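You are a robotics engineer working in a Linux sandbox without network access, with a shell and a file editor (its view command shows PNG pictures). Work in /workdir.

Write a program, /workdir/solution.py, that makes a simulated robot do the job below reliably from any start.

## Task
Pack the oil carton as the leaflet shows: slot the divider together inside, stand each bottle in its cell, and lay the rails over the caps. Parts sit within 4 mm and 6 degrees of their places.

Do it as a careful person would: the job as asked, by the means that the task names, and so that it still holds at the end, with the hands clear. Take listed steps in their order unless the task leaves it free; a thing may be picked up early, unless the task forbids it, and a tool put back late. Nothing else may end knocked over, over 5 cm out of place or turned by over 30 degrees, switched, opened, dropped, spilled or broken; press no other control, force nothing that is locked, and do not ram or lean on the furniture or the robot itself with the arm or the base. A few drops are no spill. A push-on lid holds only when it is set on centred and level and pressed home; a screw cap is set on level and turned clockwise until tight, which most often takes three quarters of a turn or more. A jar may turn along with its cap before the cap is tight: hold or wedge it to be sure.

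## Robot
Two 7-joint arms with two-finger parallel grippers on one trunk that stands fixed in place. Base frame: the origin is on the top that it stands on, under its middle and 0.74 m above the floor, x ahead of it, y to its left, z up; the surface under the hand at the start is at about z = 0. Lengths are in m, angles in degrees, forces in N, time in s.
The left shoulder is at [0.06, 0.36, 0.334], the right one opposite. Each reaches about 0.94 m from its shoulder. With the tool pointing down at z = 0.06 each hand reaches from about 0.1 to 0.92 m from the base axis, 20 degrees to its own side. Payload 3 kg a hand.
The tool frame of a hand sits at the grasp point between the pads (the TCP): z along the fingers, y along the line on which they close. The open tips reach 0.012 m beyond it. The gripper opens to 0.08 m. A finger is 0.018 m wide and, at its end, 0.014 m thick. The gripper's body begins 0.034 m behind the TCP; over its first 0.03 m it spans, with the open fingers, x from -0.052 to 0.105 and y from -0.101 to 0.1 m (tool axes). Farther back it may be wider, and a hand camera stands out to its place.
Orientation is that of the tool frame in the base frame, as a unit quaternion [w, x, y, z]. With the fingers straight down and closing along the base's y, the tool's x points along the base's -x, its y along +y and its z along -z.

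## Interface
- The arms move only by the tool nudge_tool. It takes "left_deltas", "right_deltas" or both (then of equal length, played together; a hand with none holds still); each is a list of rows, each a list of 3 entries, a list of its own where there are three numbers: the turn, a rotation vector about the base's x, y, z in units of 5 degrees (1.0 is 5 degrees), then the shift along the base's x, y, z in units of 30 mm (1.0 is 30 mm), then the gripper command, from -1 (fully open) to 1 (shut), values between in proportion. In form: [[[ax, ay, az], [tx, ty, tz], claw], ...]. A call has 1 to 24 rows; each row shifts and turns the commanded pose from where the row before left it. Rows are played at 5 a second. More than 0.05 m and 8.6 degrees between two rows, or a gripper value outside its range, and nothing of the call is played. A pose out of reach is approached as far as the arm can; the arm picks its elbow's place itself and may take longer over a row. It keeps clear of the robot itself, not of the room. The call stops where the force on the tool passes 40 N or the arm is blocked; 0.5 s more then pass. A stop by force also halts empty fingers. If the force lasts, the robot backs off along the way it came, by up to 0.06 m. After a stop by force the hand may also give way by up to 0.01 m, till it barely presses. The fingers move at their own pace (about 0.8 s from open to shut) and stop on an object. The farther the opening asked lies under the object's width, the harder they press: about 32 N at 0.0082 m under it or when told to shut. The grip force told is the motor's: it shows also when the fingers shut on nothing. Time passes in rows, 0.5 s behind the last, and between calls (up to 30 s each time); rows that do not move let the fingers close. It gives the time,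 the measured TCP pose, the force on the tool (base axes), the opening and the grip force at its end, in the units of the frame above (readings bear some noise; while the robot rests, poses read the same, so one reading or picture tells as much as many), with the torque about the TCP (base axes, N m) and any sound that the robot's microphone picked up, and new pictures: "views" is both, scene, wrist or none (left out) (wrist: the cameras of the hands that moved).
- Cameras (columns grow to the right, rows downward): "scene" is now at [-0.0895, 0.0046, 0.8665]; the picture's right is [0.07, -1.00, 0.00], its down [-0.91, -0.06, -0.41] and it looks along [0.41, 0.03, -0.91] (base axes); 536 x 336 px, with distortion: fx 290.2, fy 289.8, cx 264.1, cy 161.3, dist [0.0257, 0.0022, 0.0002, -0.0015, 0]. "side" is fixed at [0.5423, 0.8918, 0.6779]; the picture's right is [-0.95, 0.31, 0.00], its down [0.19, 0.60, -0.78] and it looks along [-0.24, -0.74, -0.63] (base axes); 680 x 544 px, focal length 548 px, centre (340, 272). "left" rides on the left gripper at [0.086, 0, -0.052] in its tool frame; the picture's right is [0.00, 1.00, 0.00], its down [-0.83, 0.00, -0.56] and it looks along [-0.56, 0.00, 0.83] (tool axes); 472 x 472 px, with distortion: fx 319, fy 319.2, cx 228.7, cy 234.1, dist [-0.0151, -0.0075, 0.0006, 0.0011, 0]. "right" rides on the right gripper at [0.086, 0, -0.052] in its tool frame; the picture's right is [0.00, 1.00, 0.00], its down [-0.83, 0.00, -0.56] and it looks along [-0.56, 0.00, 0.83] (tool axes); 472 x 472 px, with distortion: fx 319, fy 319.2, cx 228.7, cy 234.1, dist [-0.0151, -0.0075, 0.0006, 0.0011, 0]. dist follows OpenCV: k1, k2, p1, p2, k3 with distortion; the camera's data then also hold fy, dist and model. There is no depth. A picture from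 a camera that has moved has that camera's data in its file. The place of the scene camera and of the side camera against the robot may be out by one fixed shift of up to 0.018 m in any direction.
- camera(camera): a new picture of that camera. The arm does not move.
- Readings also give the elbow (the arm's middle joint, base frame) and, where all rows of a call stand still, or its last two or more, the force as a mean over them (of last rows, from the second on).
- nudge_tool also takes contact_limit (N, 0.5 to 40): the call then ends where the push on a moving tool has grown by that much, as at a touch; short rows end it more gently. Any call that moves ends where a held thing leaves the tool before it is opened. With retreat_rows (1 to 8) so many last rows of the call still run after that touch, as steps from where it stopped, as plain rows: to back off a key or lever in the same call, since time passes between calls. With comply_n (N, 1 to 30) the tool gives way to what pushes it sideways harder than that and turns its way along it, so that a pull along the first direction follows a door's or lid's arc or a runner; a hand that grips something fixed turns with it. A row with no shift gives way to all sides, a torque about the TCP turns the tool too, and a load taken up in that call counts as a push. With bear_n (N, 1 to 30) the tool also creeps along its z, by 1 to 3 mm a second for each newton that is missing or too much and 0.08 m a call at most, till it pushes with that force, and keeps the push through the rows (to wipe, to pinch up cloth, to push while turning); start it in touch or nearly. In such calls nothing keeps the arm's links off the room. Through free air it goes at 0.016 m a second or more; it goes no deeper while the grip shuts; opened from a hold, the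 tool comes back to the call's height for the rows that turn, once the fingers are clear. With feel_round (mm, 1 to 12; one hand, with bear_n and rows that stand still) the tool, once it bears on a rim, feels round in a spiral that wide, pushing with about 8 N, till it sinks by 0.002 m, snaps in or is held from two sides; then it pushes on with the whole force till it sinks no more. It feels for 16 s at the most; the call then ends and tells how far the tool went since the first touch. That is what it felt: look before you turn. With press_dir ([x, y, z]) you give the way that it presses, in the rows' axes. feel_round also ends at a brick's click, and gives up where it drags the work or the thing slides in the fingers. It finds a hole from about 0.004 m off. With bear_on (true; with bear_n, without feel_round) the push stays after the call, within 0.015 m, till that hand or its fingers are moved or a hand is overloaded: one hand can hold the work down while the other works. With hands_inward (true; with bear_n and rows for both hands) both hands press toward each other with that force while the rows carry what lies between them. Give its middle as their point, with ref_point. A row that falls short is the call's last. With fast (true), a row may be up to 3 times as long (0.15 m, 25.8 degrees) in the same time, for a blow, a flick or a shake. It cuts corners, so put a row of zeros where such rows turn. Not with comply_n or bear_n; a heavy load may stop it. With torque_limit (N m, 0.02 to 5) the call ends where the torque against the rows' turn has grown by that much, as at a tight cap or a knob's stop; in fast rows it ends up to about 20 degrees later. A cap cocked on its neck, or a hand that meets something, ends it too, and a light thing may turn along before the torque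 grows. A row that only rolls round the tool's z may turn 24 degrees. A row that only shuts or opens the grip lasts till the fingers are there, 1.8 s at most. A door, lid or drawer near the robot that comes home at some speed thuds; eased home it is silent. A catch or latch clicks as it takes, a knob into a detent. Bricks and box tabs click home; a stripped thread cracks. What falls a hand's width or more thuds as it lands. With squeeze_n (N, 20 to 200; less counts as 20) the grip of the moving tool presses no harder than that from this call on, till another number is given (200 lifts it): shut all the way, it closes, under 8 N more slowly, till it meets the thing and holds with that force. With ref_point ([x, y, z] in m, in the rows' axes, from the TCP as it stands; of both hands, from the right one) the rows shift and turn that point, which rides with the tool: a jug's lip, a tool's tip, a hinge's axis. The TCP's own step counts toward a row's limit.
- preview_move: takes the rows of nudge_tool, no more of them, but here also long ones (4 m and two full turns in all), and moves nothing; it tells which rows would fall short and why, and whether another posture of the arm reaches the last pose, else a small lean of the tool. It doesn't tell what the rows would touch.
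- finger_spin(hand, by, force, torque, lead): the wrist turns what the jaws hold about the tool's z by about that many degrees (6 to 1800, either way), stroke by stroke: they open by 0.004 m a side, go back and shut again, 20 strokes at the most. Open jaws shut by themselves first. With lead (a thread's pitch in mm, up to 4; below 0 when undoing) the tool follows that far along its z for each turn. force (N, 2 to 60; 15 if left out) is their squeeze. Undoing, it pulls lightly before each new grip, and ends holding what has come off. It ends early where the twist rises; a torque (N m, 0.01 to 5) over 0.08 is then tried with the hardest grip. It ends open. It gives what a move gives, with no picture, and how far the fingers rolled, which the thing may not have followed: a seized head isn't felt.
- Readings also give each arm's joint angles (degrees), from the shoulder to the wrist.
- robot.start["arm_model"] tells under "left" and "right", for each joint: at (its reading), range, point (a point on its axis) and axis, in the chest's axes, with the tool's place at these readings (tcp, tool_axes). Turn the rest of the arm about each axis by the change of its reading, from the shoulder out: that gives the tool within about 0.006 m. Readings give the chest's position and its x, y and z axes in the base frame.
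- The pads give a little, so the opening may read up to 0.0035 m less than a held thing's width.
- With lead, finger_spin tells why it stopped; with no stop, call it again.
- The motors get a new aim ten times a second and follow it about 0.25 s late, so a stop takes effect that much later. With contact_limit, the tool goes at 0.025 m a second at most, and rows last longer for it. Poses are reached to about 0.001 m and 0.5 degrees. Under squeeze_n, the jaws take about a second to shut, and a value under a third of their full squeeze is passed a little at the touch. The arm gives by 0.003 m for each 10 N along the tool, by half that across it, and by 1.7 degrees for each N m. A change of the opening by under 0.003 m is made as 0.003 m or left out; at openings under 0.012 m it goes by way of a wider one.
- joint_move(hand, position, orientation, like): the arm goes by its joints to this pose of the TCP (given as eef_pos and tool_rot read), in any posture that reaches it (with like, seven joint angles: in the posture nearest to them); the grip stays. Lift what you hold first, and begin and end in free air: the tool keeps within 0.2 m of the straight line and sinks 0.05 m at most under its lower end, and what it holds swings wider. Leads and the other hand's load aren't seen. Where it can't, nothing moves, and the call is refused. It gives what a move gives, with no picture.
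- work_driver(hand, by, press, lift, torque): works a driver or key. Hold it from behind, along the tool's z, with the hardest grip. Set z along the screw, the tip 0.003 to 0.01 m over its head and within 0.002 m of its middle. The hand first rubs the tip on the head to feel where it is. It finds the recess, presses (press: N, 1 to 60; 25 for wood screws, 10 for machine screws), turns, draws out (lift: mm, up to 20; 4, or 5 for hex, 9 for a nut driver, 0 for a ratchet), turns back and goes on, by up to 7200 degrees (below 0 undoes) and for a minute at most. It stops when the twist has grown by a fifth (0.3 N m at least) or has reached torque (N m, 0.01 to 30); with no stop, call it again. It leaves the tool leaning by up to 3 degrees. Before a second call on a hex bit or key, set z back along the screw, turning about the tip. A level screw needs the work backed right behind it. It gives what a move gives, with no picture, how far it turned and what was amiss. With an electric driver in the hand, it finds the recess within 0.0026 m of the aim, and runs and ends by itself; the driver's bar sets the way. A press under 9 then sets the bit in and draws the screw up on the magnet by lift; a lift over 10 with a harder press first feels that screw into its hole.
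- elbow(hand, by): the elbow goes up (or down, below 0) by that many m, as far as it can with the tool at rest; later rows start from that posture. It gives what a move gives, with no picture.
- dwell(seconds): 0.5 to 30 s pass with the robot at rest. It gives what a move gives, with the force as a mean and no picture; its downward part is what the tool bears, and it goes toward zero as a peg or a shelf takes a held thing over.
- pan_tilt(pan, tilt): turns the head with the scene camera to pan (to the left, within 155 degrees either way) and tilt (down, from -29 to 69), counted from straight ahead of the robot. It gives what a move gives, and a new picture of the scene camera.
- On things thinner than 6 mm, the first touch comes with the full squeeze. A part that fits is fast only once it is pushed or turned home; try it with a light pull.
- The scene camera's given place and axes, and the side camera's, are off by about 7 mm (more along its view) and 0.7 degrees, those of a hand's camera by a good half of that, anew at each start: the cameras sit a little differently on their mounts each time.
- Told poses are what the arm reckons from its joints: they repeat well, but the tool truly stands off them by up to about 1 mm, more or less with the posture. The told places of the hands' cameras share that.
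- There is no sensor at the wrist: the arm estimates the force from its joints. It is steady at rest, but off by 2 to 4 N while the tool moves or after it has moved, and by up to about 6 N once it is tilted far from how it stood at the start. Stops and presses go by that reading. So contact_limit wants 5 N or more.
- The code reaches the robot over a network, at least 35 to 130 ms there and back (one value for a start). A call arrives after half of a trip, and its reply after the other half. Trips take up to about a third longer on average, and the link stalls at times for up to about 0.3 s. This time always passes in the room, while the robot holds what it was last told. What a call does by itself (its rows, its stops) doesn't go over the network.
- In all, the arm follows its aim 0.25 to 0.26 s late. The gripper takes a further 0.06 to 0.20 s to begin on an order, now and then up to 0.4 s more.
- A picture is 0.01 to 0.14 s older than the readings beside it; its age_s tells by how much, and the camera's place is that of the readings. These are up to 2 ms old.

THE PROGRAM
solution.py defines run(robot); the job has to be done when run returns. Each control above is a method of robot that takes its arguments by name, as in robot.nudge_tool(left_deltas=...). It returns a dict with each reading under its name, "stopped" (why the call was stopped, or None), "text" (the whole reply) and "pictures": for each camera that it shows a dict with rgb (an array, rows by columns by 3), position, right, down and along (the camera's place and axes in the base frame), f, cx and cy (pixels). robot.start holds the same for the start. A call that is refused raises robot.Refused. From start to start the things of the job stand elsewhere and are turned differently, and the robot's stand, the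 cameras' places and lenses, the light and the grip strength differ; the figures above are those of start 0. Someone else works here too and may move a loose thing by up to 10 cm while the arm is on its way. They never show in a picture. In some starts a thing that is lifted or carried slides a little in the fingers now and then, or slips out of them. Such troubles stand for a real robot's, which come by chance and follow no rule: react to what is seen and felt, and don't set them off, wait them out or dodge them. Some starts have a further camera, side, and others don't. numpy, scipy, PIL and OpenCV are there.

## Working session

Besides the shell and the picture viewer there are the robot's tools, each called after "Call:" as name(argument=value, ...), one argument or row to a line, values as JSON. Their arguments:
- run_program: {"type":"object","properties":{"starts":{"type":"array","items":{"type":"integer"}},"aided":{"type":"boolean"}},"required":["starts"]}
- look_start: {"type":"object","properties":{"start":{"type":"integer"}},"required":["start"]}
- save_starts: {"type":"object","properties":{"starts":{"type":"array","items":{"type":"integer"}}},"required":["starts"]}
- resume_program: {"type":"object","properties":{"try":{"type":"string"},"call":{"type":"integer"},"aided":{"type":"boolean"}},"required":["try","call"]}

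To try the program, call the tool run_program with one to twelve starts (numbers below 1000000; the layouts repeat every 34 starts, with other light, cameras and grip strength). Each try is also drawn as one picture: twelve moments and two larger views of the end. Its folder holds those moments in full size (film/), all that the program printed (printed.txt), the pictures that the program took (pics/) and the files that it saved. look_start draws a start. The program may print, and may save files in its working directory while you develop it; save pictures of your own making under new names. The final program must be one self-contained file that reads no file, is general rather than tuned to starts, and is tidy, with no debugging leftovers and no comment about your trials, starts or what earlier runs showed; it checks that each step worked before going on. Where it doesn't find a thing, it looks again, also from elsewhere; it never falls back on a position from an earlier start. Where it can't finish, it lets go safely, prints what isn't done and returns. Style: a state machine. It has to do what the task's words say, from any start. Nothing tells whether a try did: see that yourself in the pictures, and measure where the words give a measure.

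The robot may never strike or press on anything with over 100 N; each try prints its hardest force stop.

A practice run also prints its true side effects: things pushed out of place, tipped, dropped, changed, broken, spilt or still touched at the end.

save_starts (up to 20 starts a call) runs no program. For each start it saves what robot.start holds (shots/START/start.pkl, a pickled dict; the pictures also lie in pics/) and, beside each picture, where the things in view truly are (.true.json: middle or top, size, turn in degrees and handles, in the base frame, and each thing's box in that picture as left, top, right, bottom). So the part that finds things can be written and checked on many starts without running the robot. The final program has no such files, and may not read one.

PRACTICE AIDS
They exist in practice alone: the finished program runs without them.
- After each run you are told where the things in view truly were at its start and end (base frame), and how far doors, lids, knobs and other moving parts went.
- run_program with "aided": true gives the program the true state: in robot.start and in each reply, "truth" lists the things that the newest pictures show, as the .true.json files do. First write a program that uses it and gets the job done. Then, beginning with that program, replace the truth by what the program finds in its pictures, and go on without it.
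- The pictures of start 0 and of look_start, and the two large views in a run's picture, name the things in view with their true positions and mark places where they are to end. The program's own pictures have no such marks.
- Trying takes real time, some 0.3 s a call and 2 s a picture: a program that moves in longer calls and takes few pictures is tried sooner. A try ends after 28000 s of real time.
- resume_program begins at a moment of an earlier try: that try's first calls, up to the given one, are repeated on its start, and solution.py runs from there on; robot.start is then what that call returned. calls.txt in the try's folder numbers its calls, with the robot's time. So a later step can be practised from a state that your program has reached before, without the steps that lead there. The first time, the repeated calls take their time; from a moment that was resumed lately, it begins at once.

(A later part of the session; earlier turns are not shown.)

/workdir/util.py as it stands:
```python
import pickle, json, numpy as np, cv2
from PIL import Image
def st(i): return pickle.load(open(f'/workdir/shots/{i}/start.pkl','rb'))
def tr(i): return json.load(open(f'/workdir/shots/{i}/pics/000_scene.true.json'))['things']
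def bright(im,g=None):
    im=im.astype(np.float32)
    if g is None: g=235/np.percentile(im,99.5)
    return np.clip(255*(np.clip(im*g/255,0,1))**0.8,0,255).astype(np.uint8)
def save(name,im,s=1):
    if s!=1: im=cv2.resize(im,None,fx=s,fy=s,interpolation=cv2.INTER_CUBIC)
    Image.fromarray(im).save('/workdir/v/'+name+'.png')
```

View /workdir/v/a.png

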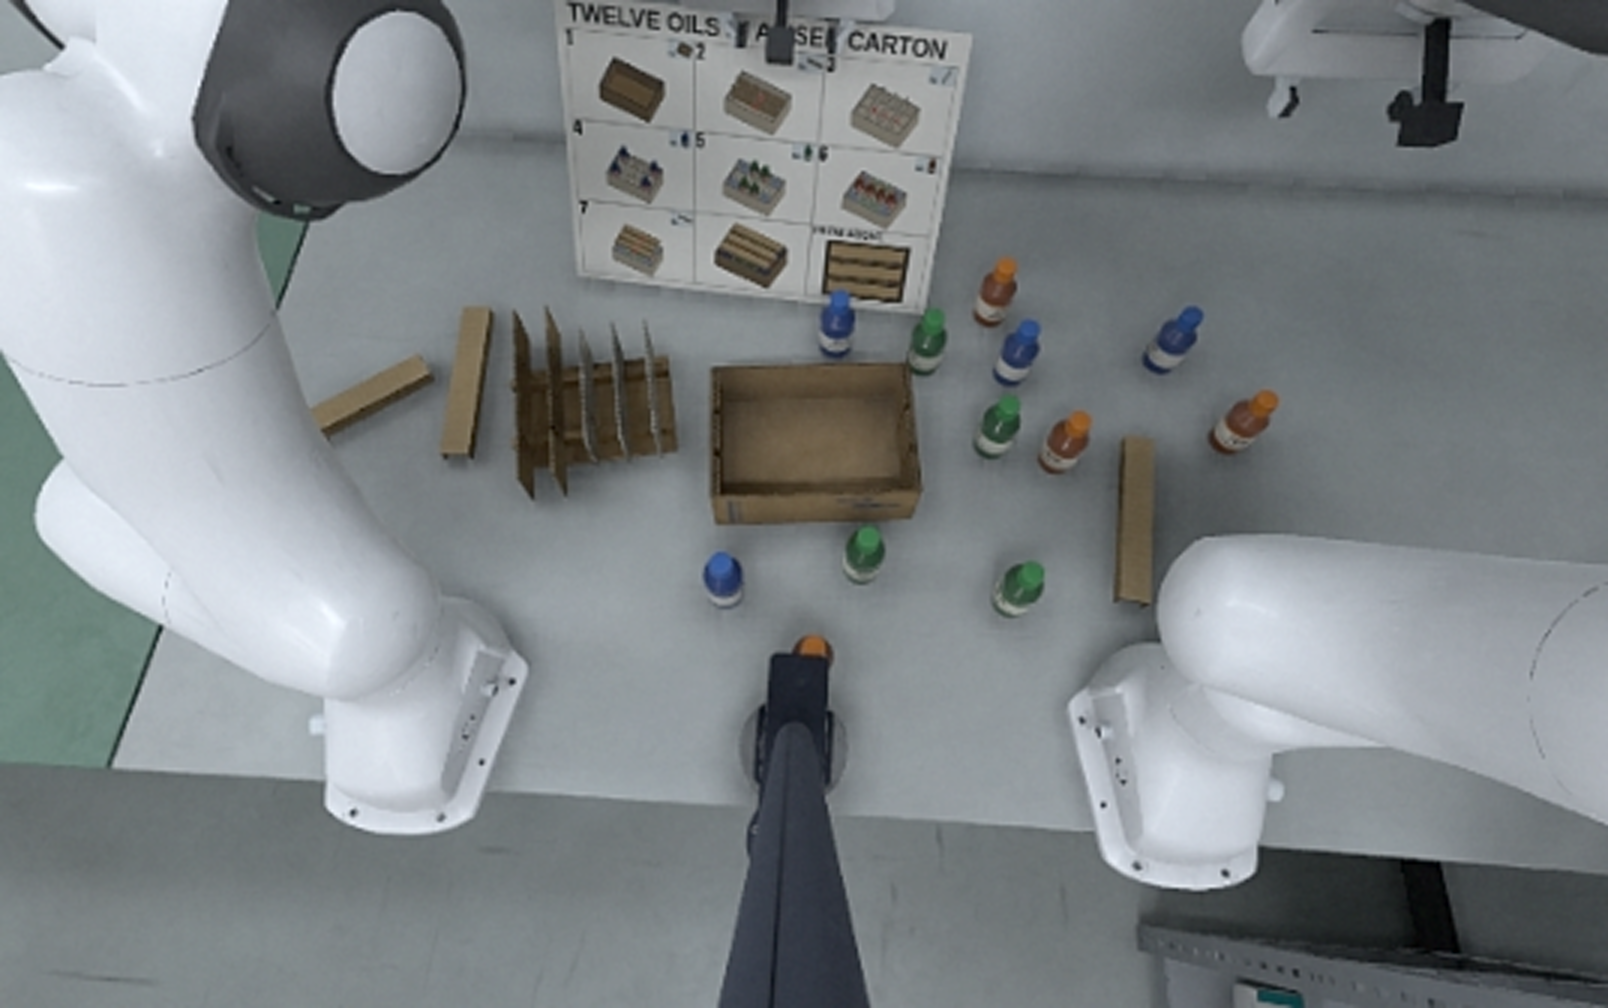

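View /workdir/v/b.png

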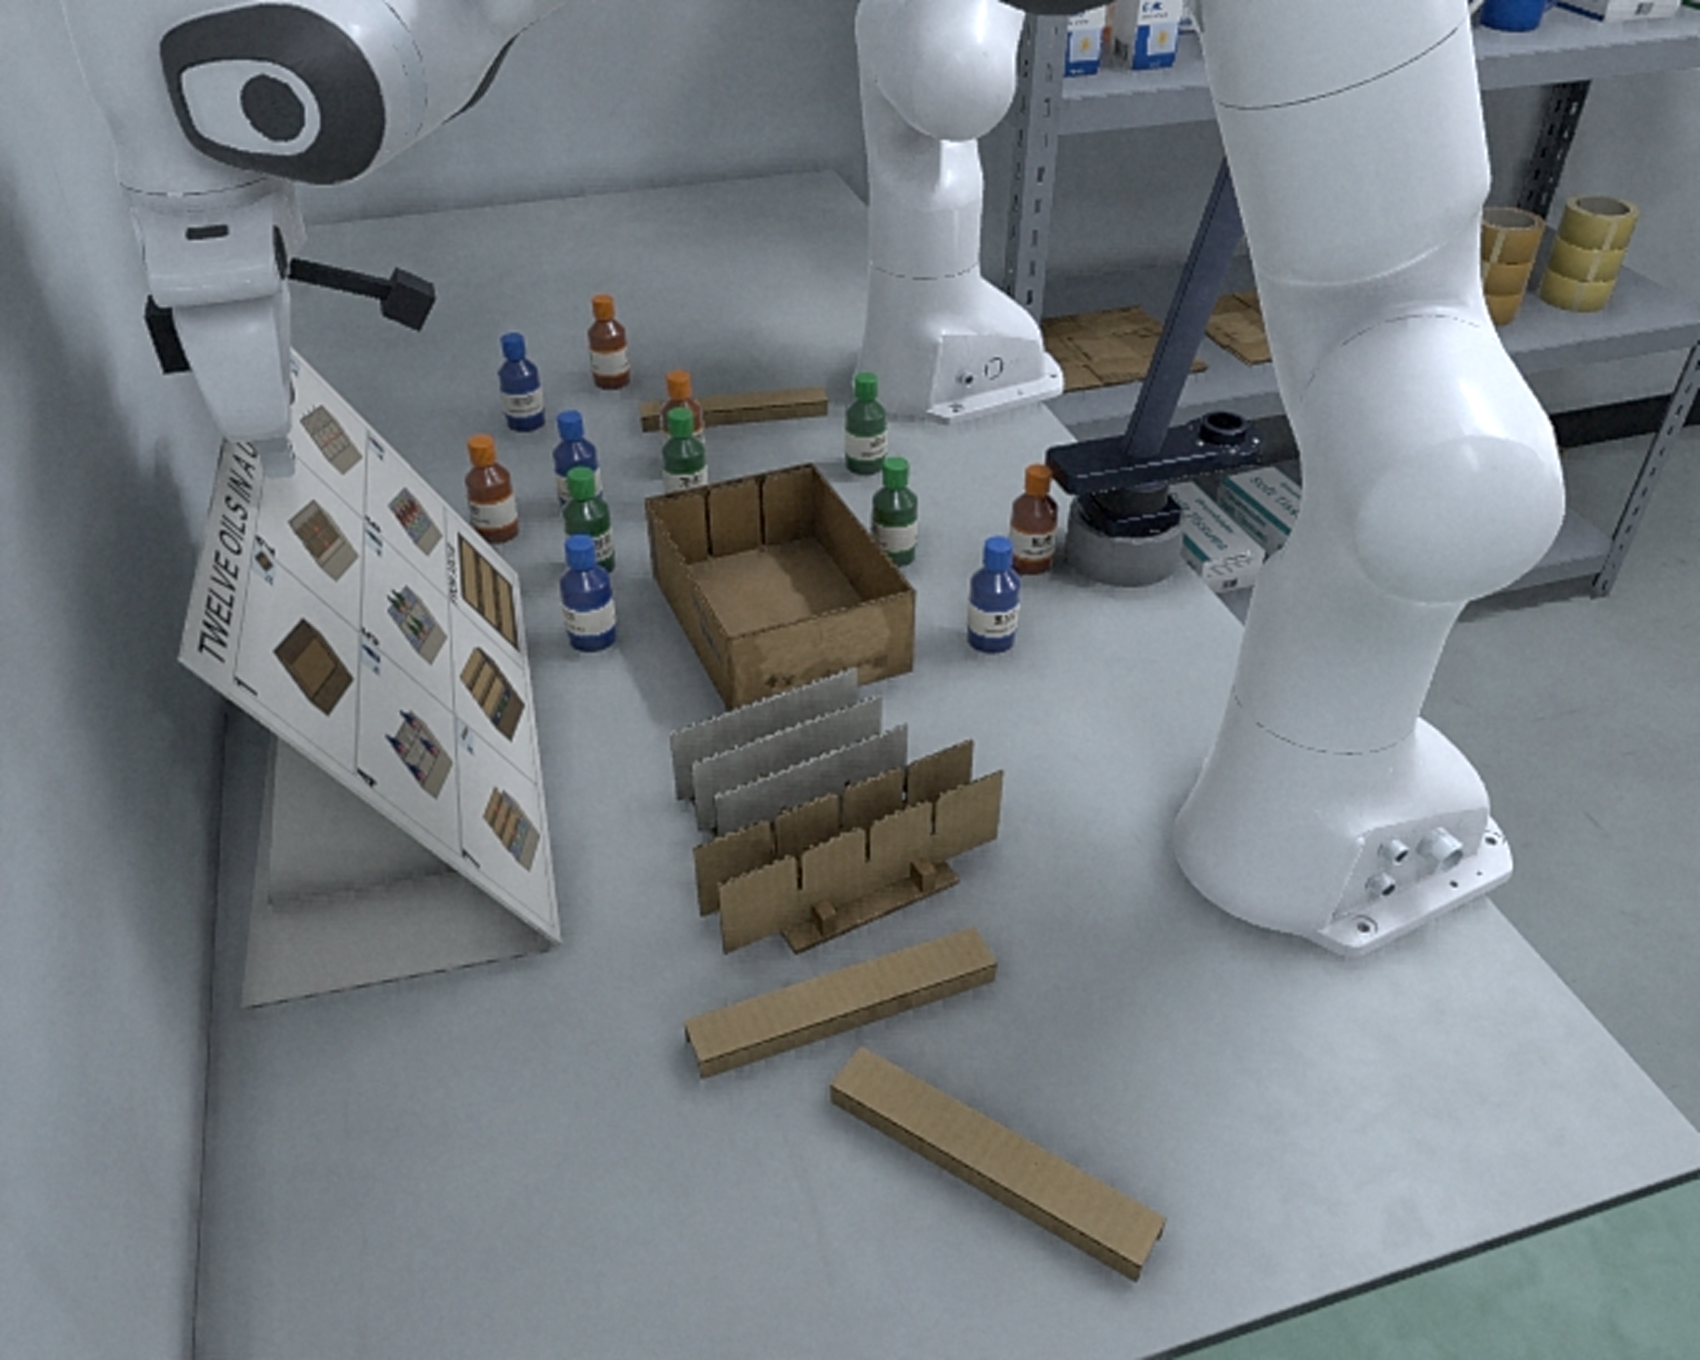

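View /workdir/v/c.png

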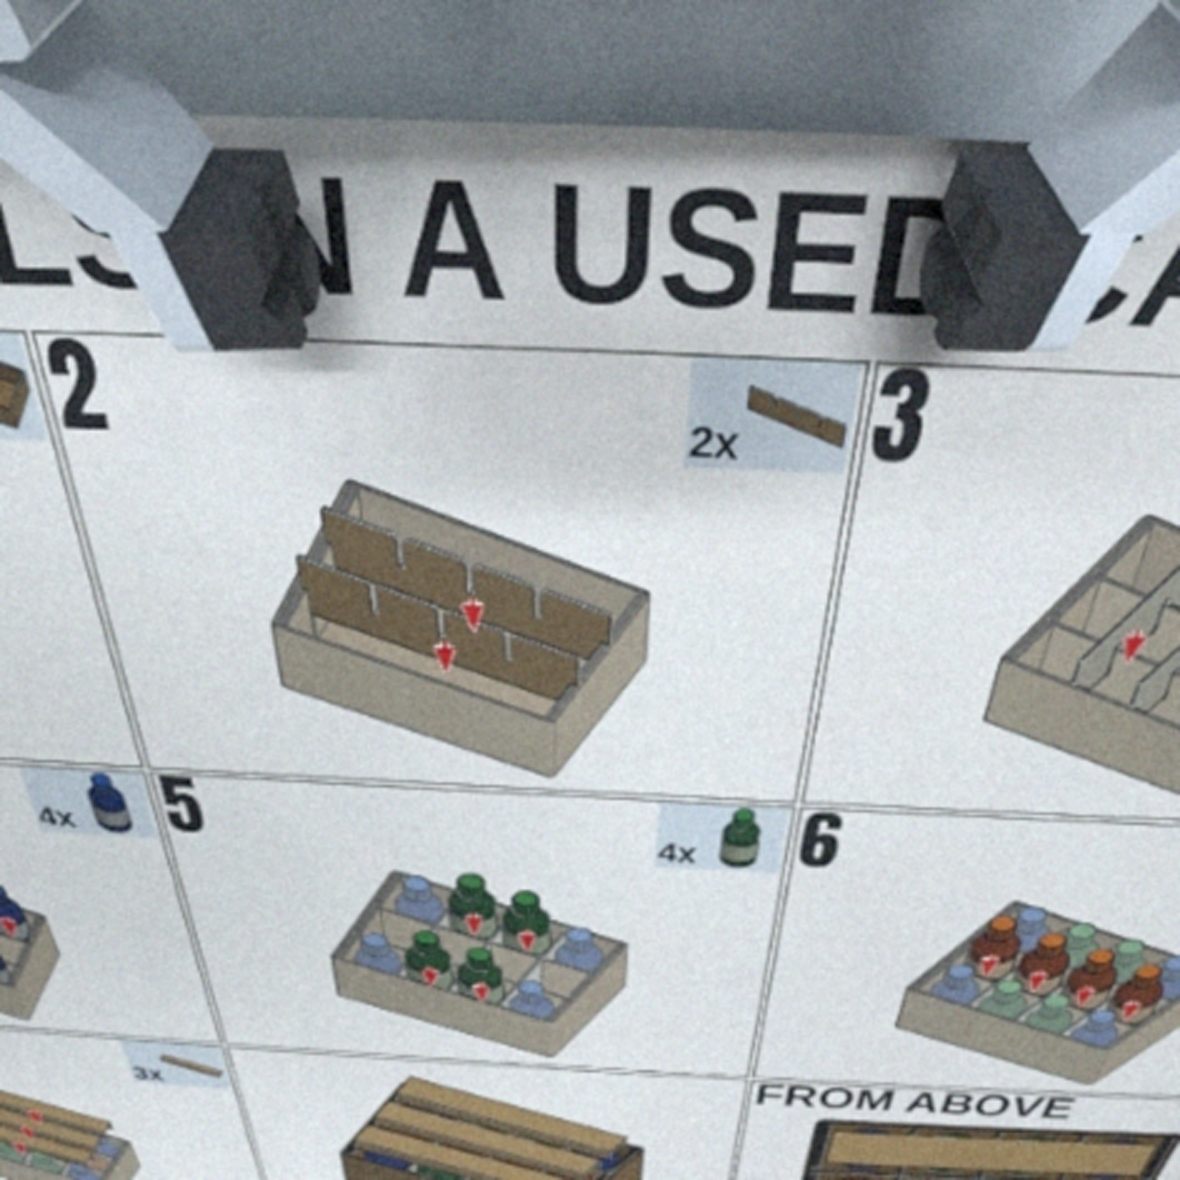

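```bash
cd /workdir; python3 -c "
from util import *
from collections import Counter
for i in range(34):
    d=st(i); T=tr(i)
    P=d['pictures']
    print(i,list(P),d.get('head pan, tilt'),np.round(P['scene']['position'],2),P['scene']['rgb'].shape[:2],P['scene']['f'],P['left']['rgb'].shape[:2],P['left']['f'],d['left_eef_pos'],d['right_eef_pos'])
    c=[t for t in T if t['name']=='oil carton']
    print('   ',[(t['centre'],t['yaw'],t['size']) for t in c],[(t['name'][0],t['centre'][:2],t['yaw']) for t in T if 'strip' in t['name']][::4], set((t['name'],tuple(t['size'])) for t in T if t['name'] not in('oil carton',) and 'bottle' not in t['name']))
"
```

```text
0 ['scene', 'right', 'left', 'side'] [3.8, 65.7] [-0.09  0.    0.87] (336, 536) 290.2 (472, 472) 319.0 [0.6437, 0.0511, 0.2667] [0.4862, -0.4036, 0.3627]
    [([0.316, 0.0, 0.038], -84.0, [0.213, 0.152, 0.076])] [('s', [0.37, 0.179], -168.0), ('l', [0.341, 0.316], -168.0)] {('long strip', (0.205, 0.003, 0.062)), ('short strip', (0.144, 0.003, 0.062))}
1 ['scene', 'right', 'left', 'side'] None [0.31 0.84 0.88] (336, 536) 315.9 (472, 472) 319.0 [0.6117, 0.078, 0.2648] [0.4739, -0.4296, 0.3638]
    [([0.176, 0.051, 0.038], -74.0, [0.213, 0.152, 0.076])] [('s', [0.339, 0.24], -177.0), ('l', [0.331, 0.379], -177.0)] {('long strip', (0.205, 0.003, 0.062)), ('short strip', (0.144, 0.003, 0.062))}
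2 ['scene', 'right', 'left', 'side'] [9.6, 66.4] [-0.09  0.01  0.87] (336, 536) 285.0 (472, 472) 319.0 [0.5551, 0.073, 0.3602] [0.4798, -0.3029, 0.3477]
    [([0.314, 0.02, 0.038], -90.0, [0.213, 0.152, 0.076])] [('s', [0.417, 0.164], 179.0), ('l', [0.42, 0.304], 179.0)] {('long strip', (0.205, 0.003, 0.062)), ('short strip', (0.144, 0.003, 0.062))}
3 ['scene', 'right', 'left', 'side'] None [0.25 0.76 0.76] (336, 536) 300.4 (472, 472) 319.0 [0.5772, 0.0779, 0.3104] [0.5118, -0.422, 0.3167]
    [([0.37, 0.066, 0.038], 2.0, [0.213, 0.152, 0.076])] [('s', [0.374, 0.185], -176.0), ('l', [0.363, 0.325], -176.0)] {('long strip', (0.205, 0.003, 0.062)), ('short strip', (0.144, 0.003, 0.062))}
4 ['scene', 'right', 'left', 'side'] [8.3, 67.4] [-0.09  0.01  0.86] (336, 536) 212.8 (472, 472) 319.0 [0.6429, 0.1201, 0.3469] [0.6943, -0.3594, 0.241]
    [([0.305, 0.015, 0.038], -92.0, [0.213, 0.152, 0.076])] [('s', [0.369, 0.177], -177.0), ('l', [0.363, 0.317], -177.0)] {('long strip', (0.205, 0.003, 0.062)), ('short strip', (0.144, 0.003, 0.062))}
5 ['scene', 'right', 'left', 'side'] None [0.48 0.66 0.97] (336, 536) 375.5 (472, 472) 319.0 [0.5655, 0.0258, 0.3593] [0.4667, -0.4661, 0.2561]
    [([0.302, 0.016, 0.038], -93.0, [0.213, 0.152, 0.076])] [('s', [0.355, 0.177], 178.0), ('l', [0.359, 0.317], 178.0)] {('long strip', (0.205, 0.003, 0.062)), ('short strip', (0.144, 0.003, 0.062))}
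6 ['scene', 'right', 'left', 'side'] None [0.39 0.71 0.87] (336, 536) 359.3 (472, 472) 319.0 [0.5468, 0.1187, 0.2738] [0.4554, -0.3247, 0.2576]
    [([0.205, 0.016, 0.038], 16.0, [0.213, 0.152, 0.076])] [('s', [0.402, 0.169], 178.0), ('l', [0.407, 0.309], 178.0)] {('long strip', (0.205, 0.003, 0.062)), ('short strip', (0.144, 0.003, 0.062))}
7 ['scene', 'right', 'left', 'side'] None [0.57 0.77 0.77] (336, 536) 331.9 (472, 472) 319.0 [0.6451, 0.0468, 0.3225] [0.4832, -0.3586, 0.278]
    [([0.341, 0.01, 0.038], 2.0, [0.213, 0.152, 0.076])] [('s', [0.31, 0.182], 158.0), ('l', [0.363, 0.312], 158.0)] {('long strip', (0.205, 0.003, 0.062)), ('short strip', (0.144, 0.003, 0.062))}
8 ['scene', 'right', 'left', 'side'] None [0.53 1.44 1.24] (336, 536) 466.0 (472, 472) 319.0 [0.656, -0.0018, 0.2988] [0.3787, -0.3881, 0.3501]
    [([0.314, 0.02, 0.038], -90.0, [0.213, 0.152, 0.076])] [('s', [0.297, 0.163], 180.0), ('l', [0.298, 0.303], 180.0)] {('long strip', (0.205, 0.003, 0.062)), ('short strip', (0.144, 0.003, 0.062))}
9 ['scene', 'right', 'left', 'side'] None [0.13 1.02 0.98] (336, 536) 466.0 (472, 472) 319.0 [0.5135, 0.119, 0.3327] [0.5298, -0.3009, 0.2994]
    [([0.314, 0.02, 0.038], -90.0, [0.213, 0.152, 0.076])] [('s', [0.329, 0.169], -173.0), ('l', [0.312, 0.308], -173.0)] {('long strip', (0.205, 0.003, 0.062)), ('short strip', (0.144, 0.003, 0.062))}
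10 ['scene', 'right', 'left', 'side'] None [0.38 0.73 0.86] (336, 536) 362.4 (472, 472) 319.0 [0.5524, 0.0895, 0.2716] [0.6042, -0.3258, 0.2886]
    [([0.305, 0.028, 0.038], -90.0, [0.213, 0.152, 0.076])] [('s', [0.38, 0.188], -174.0), ('l', [0.366, 0.327], -174.0)] {('long strip', (0.205, 0.003, 0.062)), ('short strip', (0.144, 0.003, 0.062))}
11 ['scene', 'right', 'left', 'side'] None [0.31 0.98 0.88] (336, 536) 323.2 (472, 472) 319.0 [0.443, 0.2697, 0.3295] [0.6332, -0.2321, 0.2918]
    [([0.156, 0.158, 0.038], 177.0, [0.213, 0.152, 0.076])] [('s', [0.334, 0.323], -171.0), ('l', [0.313, 0.461], -171.0)] {('long strip', (0.205, 0.003, 0.062)), ('short strip', (0.144, 0.003, 0.062))}
12 ['scene', 'right', 'left', 'side'] None [-0.15 -0.26  0.93] (336, 536) 394.1 (472, 472) 319.0 [0.5501, 0.3856, 0.2689] [0.5352, -0.1307, 0.2994]
    [([0.264, 0.17, 0.038], -90.0, [0.213, 0.152, 0.076])] [('s', [0.318, 0.329], 161.0), ('l', [0.364, 0.462], 161.0)] {('long strip', (0.205, 0.003, 0.062)), ('short strip', (0.144, 0.003, 0.062))}
13 ['scene', 'right', 'left', 'side'] None [0.23 0.97 0.85] (336, 536) 311.2 (472, 472) 319.0 [0.5171, 0.429, 0.2636] [0.4857, -0.0085, 0.2747]
    [([0.271, 0.173, 0.038], -93.0, [0.213, 0.152, 0.076])] [('s', [0.263, 0.319], 178.0), ('l', [0.267, 0.458], 178.0)] {('long strip', (0.205, 0.003, 0.062)), ('short strip', (0.144, 0.003, 0.062))}
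14 ['scene', 'right', 'left', 'side'] [18.6, 67.7] [-0.1   0.02  0.86] (336, 536) 277.4 (472, 472) 319.0 [0.524, 0.4563, 0.3423] [0.5943, -0.0515, 0.3251]
    [([0.264, 0.17, 0.038], -90.0, [0.213, 0.152, 0.076])] [('s', [0.369, 0.325], -171.0), ('l', [0.346, 0.464], -171.0)] {('long strip', (0.205, 0.003, 0.062)), ('short strip', (0.144, 0.003, 0.062))}
15 ['scene', 'right', 'left', 'side'] [18.4, 66.9] [-0.09  0.02  0.86] (336, 536) 281.7 (472, 472) 319.0 [0.4891, 0.2831, 0.29] [0.5493, -0.1736, 0.3444]
    [([0.252, 0.119, 0.038], -87.0, [0.213, 0.152, 0.076])] [('s', [0.328, 0.263], -180.0), ('l', [0.328, 0.403], -180.0)] {('long strip', (0.205, 0.003, 0.062)), ('short strip', (0.144, 0.003, 0.062))}
16 ['scene', 'right', 'left', 'side'] None [0.32 0.85 0.85] (336, 536) 324.2 (472, 472) 319.0 [0.5998, 0.1516, 0.2733] [0.6945, -0.3599, 0.2719]
    [([0.296, 0.044, 0.038], -87.0, [0.213, 0.152, 0.076])] [('s', [0.349, 0.225], -176.0), ('l', [0.34, 0.364], -176.0)] {('long strip', (0.205, 0.003, 0.062)), ('short strip', (0.144, 0.003, 0.062))}
17 ['scene', 'right', 'left', 'side'] None [0.08 0.98 0.39] (336, 536) 389.3 (472, 472) 319.0 [0.5539, 0.0782, 0.2556] [0.4142, -0.3433, 0.2838]
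    [([0.29, 0.013, 0.038], -84.0, [0.213, 0.152, 0.076])] [('s', [0.354, 0.183], 170.0), ('l', [0.377, 0.321], 170.0)] {('long strip', (0.205, 0.003, 0.062)), ('short strip', (0.144, 0.003, 0.062))}
18 ['scene', 'right', 'left', 'side'] None [0.33 1.08 1.13] (336, 536) 391.8 (472, 472) 319.0 [0.6185, 0.0994, 0.2618] [0.5742, -0.3521, 0.2832]
    [([0.314, 0.07, 0.038], -90.0, [0.213, 0.152, 0.076])] [('s', [0.338, 0.229], 167.0), ('l', [0.369, 0.365], 167.0)] {('long strip', (0.205, 0.003, 0.062)), ('short strip', (0.144, 0.003, 0.062))}
19 ['scene', 'right', 'left', 'side'] None [ 0.13 -0.8   0.67] (336, 536) 364.7 (472, 472) 319.0 [0.6411, 0.1123, 0.2944] [0.4805, -0.3571, 0.2905]
    [([0.314, 0.02, 0.038], -90.0, [0.213, 0.152, 0.076])] [('s', [0.275, 0.17], 172.0), ('l', [0.294, 0.308], 172.0)] {('long strip', (0.205, 0.003, 0.062)), ('short strip', (0.144, 0.003, 0.062))}
20 ['scene', 'right', 'left', 'side'] None [-0.23 -0.23  0.94] (336, 536) 357.6 (472, 472) 319.0 [0.4899, 0.434, 0.3506] [0.4843, -0.0285, 0.2573]
    [([0.264, 0.155, 0.038], -95.0, [0.213, 0.152, 0.076])] [('s', [0.265, 0.325], 178.0), ('l', [0.27, 0.465], 178.0)] {('long strip', (0.205, 0.003, 0.062)), ('short strip', (0.144, 0.003, 0.062))}
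21 ['scene', 'right', 'left', 'side'] None [0.46 0.88 0.77] (336, 536) 327.7 (472, 472) 319.0 [0.5575, 0.0523, 0.3138] [0.6944, -0.36, 0.2404]
    [([0.301, 0.013, 0.038], -87.0, [0.213, 0.152, 0.076])] [('s', [0.377, 0.175], -169.0), ('l', [0.35, 0.312], -169.0)] {('long strip', (0.205, 0.003, 0.062)), ('short strip', (0.144, 0.003, 0.062))}
22 ['scene', 'right', 'left', 'side'] None [ 0.4  -0.81  0.71] (336, 536) 360.7 (472, 472) 319.0 [0.5433, 0.1344, 0.2711] [0.4541, -0.2954, 0.3493]
    [([0.325, 0.014, 0.038], -84.0, [0.213, 0.152, 0.076])] [('s', [0.332, 0.174], -170.0), ('l', [0.309, 0.312], -170.0)] {('long strip', (0.205, 0.003, 0.062)), ('short strip', (0.144, 0.003, 0.062))}
23 ['scene', 'right', 'left', 'side'] None [0.54 0.7  0.89] (336, 536) 317.7 (472, 472) 319.0 [0.5643, 0.0129, 0.3187] [0.5515, -0.4207, 0.2951]
    [([0.304, 0.022, 0.038], -87.0, [0.213, 0.152, 0.076])] [('s', [0.341, 0.184], 169.0), ('l', [0.368, 0.321], 169.0)] {('long strip', (0.205, 0.003, 0.062)), ('short strip', (0.144, 0.003, 0.062))}
24 ['scene', 'right', 'left', 'side'] None [0.34 0.75 0.85] (336, 536) 298.2 (472, 472) 319.0 [0.5897, -0.0113, 0.3564] [0.3741, -0.3682, 0.3633]
    [([0.323, -0.049, 0.038], -93.0, [0.213, 0.152, 0.076])] [('s', [0.312, 0.141], -153.0), ('l', [0.249, 0.266], -153.0)] {('long strip', (0.205, 0.003, 0.062)), ('short strip', (0.144, 0.003, 0.062))}
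25 ['scene', 'right', 'left', 'side'] [1.8, 61.8] [-0.08  0.    0.87] (336, 536) 213.6 (472, 472) 319.0 [0.6187, 0.2827, 0.3474] [0.6948, -0.3607, 0.2411]
    [([0.314, 0.07, 0.038], -90.0, [0.213, 0.152, 0.076])] [('s', [0.315, 0.213], -180.0), ('l', [0.315, 0.353], -180.0)] {('long strip', (0.205, 0.003, 0.062)), ('short strip', (0.144, 0.003, 0.062))}
26 ['scene', 'right', 'left', 'side'] None [0.19 0.9  0.81] (336, 536) 291.7 (472, 472) 319.0 [0.5925, 0.1818, 0.3176] [0.5989, -0.3542, 0.2844]
    [([0.299, 0.069, 0.038], -95.0, [0.213, 0.152, 0.076])] [('s', [0.318, 0.223], 179.0), ('l', [0.321, 0.363], 179.0)] {('long strip', (0.205, 0.003, 0.062)), ('short strip', (0.144, 0.003, 0.062))}
27 ['scene', 'right', 'left', 'side'] None [0.31 0.88 0.87] (336, 536) 338.4 (472, 472) 319.0 [0.5648, 0.4061, 0.2762] [0.552, -0.0813, 0.3357]
    [([0.235, 0.134, 0.038], -73.0, [0.213, 0.152, 0.076])] [('s', [0.291, 0.335], 178.0), ('l', [0.296, 0.475], 178.0)] {('long strip', (0.205, 0.003, 0.062)), ('short strip', (0.144, 0.003, 0.062))}
28 ['scene', 'right', 'left', 'side'] None [0.45 0.69 0.72] (336, 536) 365.3 (472, 472) 319.0 [0.5572, -0.0507, 0.308] [0.3902, -0.5454, 0.3297]
    [([0.308, -0.181, 0.038], -92.0, [0.213, 0.152, 0.076])] [('s', [0.287, -0.024], 180.0), ('l', [0.287, 0.116], 180.0)] {('long strip', (0.205, 0.003, 0.062)), ('short strip', (0.144, 0.003, 0.062))}
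29 ['scene', 'right', 'left', 'side'] None [0.06 0.89 0.97] (336, 536) 347.4 (472, 472) 319.0 [0.4936, 0.2847, 0.3106] [0.5729, -0.3598, 0.2409]
    [([0.264, 0.17, 0.038], -90.0, [0.213, 0.152, 0.076])] [('s', [0.282, 0.327], -164.0), ('l', [0.243, 0.461], -164.0)] {('long strip', (0.205, 0.003, 0.062)), ('short strip', (0.144, 0.003, 0.062))}
30 ['scene', 'right', 'left', 'side'] [-27.0, 60.8] [-0.09 -0.04  0.87] (336, 536) 254.8 (472, 472) 319.0 [0.565, -0.107, 0.3289] [0.6944, -0.3603, 0.2408]
    [([0.314, -0.18, 0.038], -90.0, [0.213, 0.152, 0.076])] [('s', [0.382, -0.023], -179.0), ('l', [0.38, 0.117], -179.0)] {('long strip', (0.205, 0.003, 0.062)), ('short strip', (0.144, 0.003, 0.062))}
31 ['scene', 'right', 'left', 'side'] None [ 0.4  -0.76  0.77] (336, 536) 406.9 (472, 472) 319.0 [0.6161, 0.1201, 0.2602] [0.6945, -0.3595, 0.2599]
    [([0.314, 0.02, 0.038], -90.0, [0.213, 0.152, 0.076])] [('s', [0.291, 0.177], -167.0), ('l', [0.26, 0.313], -167.0)] {('long strip', (0.205, 0.003, 0.062)), ('short strip', (0.144, 0.003, 0.062))}
32 ['scene', 'right', 'left', 'side'] None [0.48 0.92 0.7 ] (336, 536) 387.1 (472, 472) 319.0 [0.6618, 0.1961, 0.282] [0.6942, -0.3602, 0.2822]
    [([0.245, 0.054, 0.038], -1.0, [0.213, 0.152, 0.076])] [('s', [0.344, 0.183], -178.0), ('l', [0.338, 0.323], -178.0)] {('long strip', (0.205, 0.003, 0.062)), ('short strip', (0.144, 0.003, 0.062))}
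33 ['scene', 'right', 'left', 'side'] None [0.25 0.84 0.81] (336, 536) 297.0 (472, 472) 319.0 [0.5441, 0.0341, 0.359] [0.3339, -0.3947, 0.3577]
    [([0.227, -0.041, 0.038], -180.0, [0.213, 0.152, 0.076])] [('s', [0.337, 0.194], -180.0), ('l', [0.337, 0.334], -180.0)] {('long strip', (0.205, 0.003, 0.062)), ('short strip', (0.144, 0.003, 0.062))}
```

```bash
cd /workdir; python3 -c "
from util import *
for k in range(3):
    ims=[]
    for i in range(k*12,k*12+12):
        if i>=34: ims.append(ims[-1]*0); continue
        im=cv2.resize(bright(st(i)['pictures']['scene']['rgb']),(640,402),interpolation=cv2.INTER_CUBIC)
        cv2.putText(im,str(i),(5,25),0,0.9,(255,0,0),2)
        ims.append(im)
    save('m%d'%k,np.vstack([np.hstack(ims[j*3:j*3+3]) for j in range(4)]))
"
```

```text
(no output)
```

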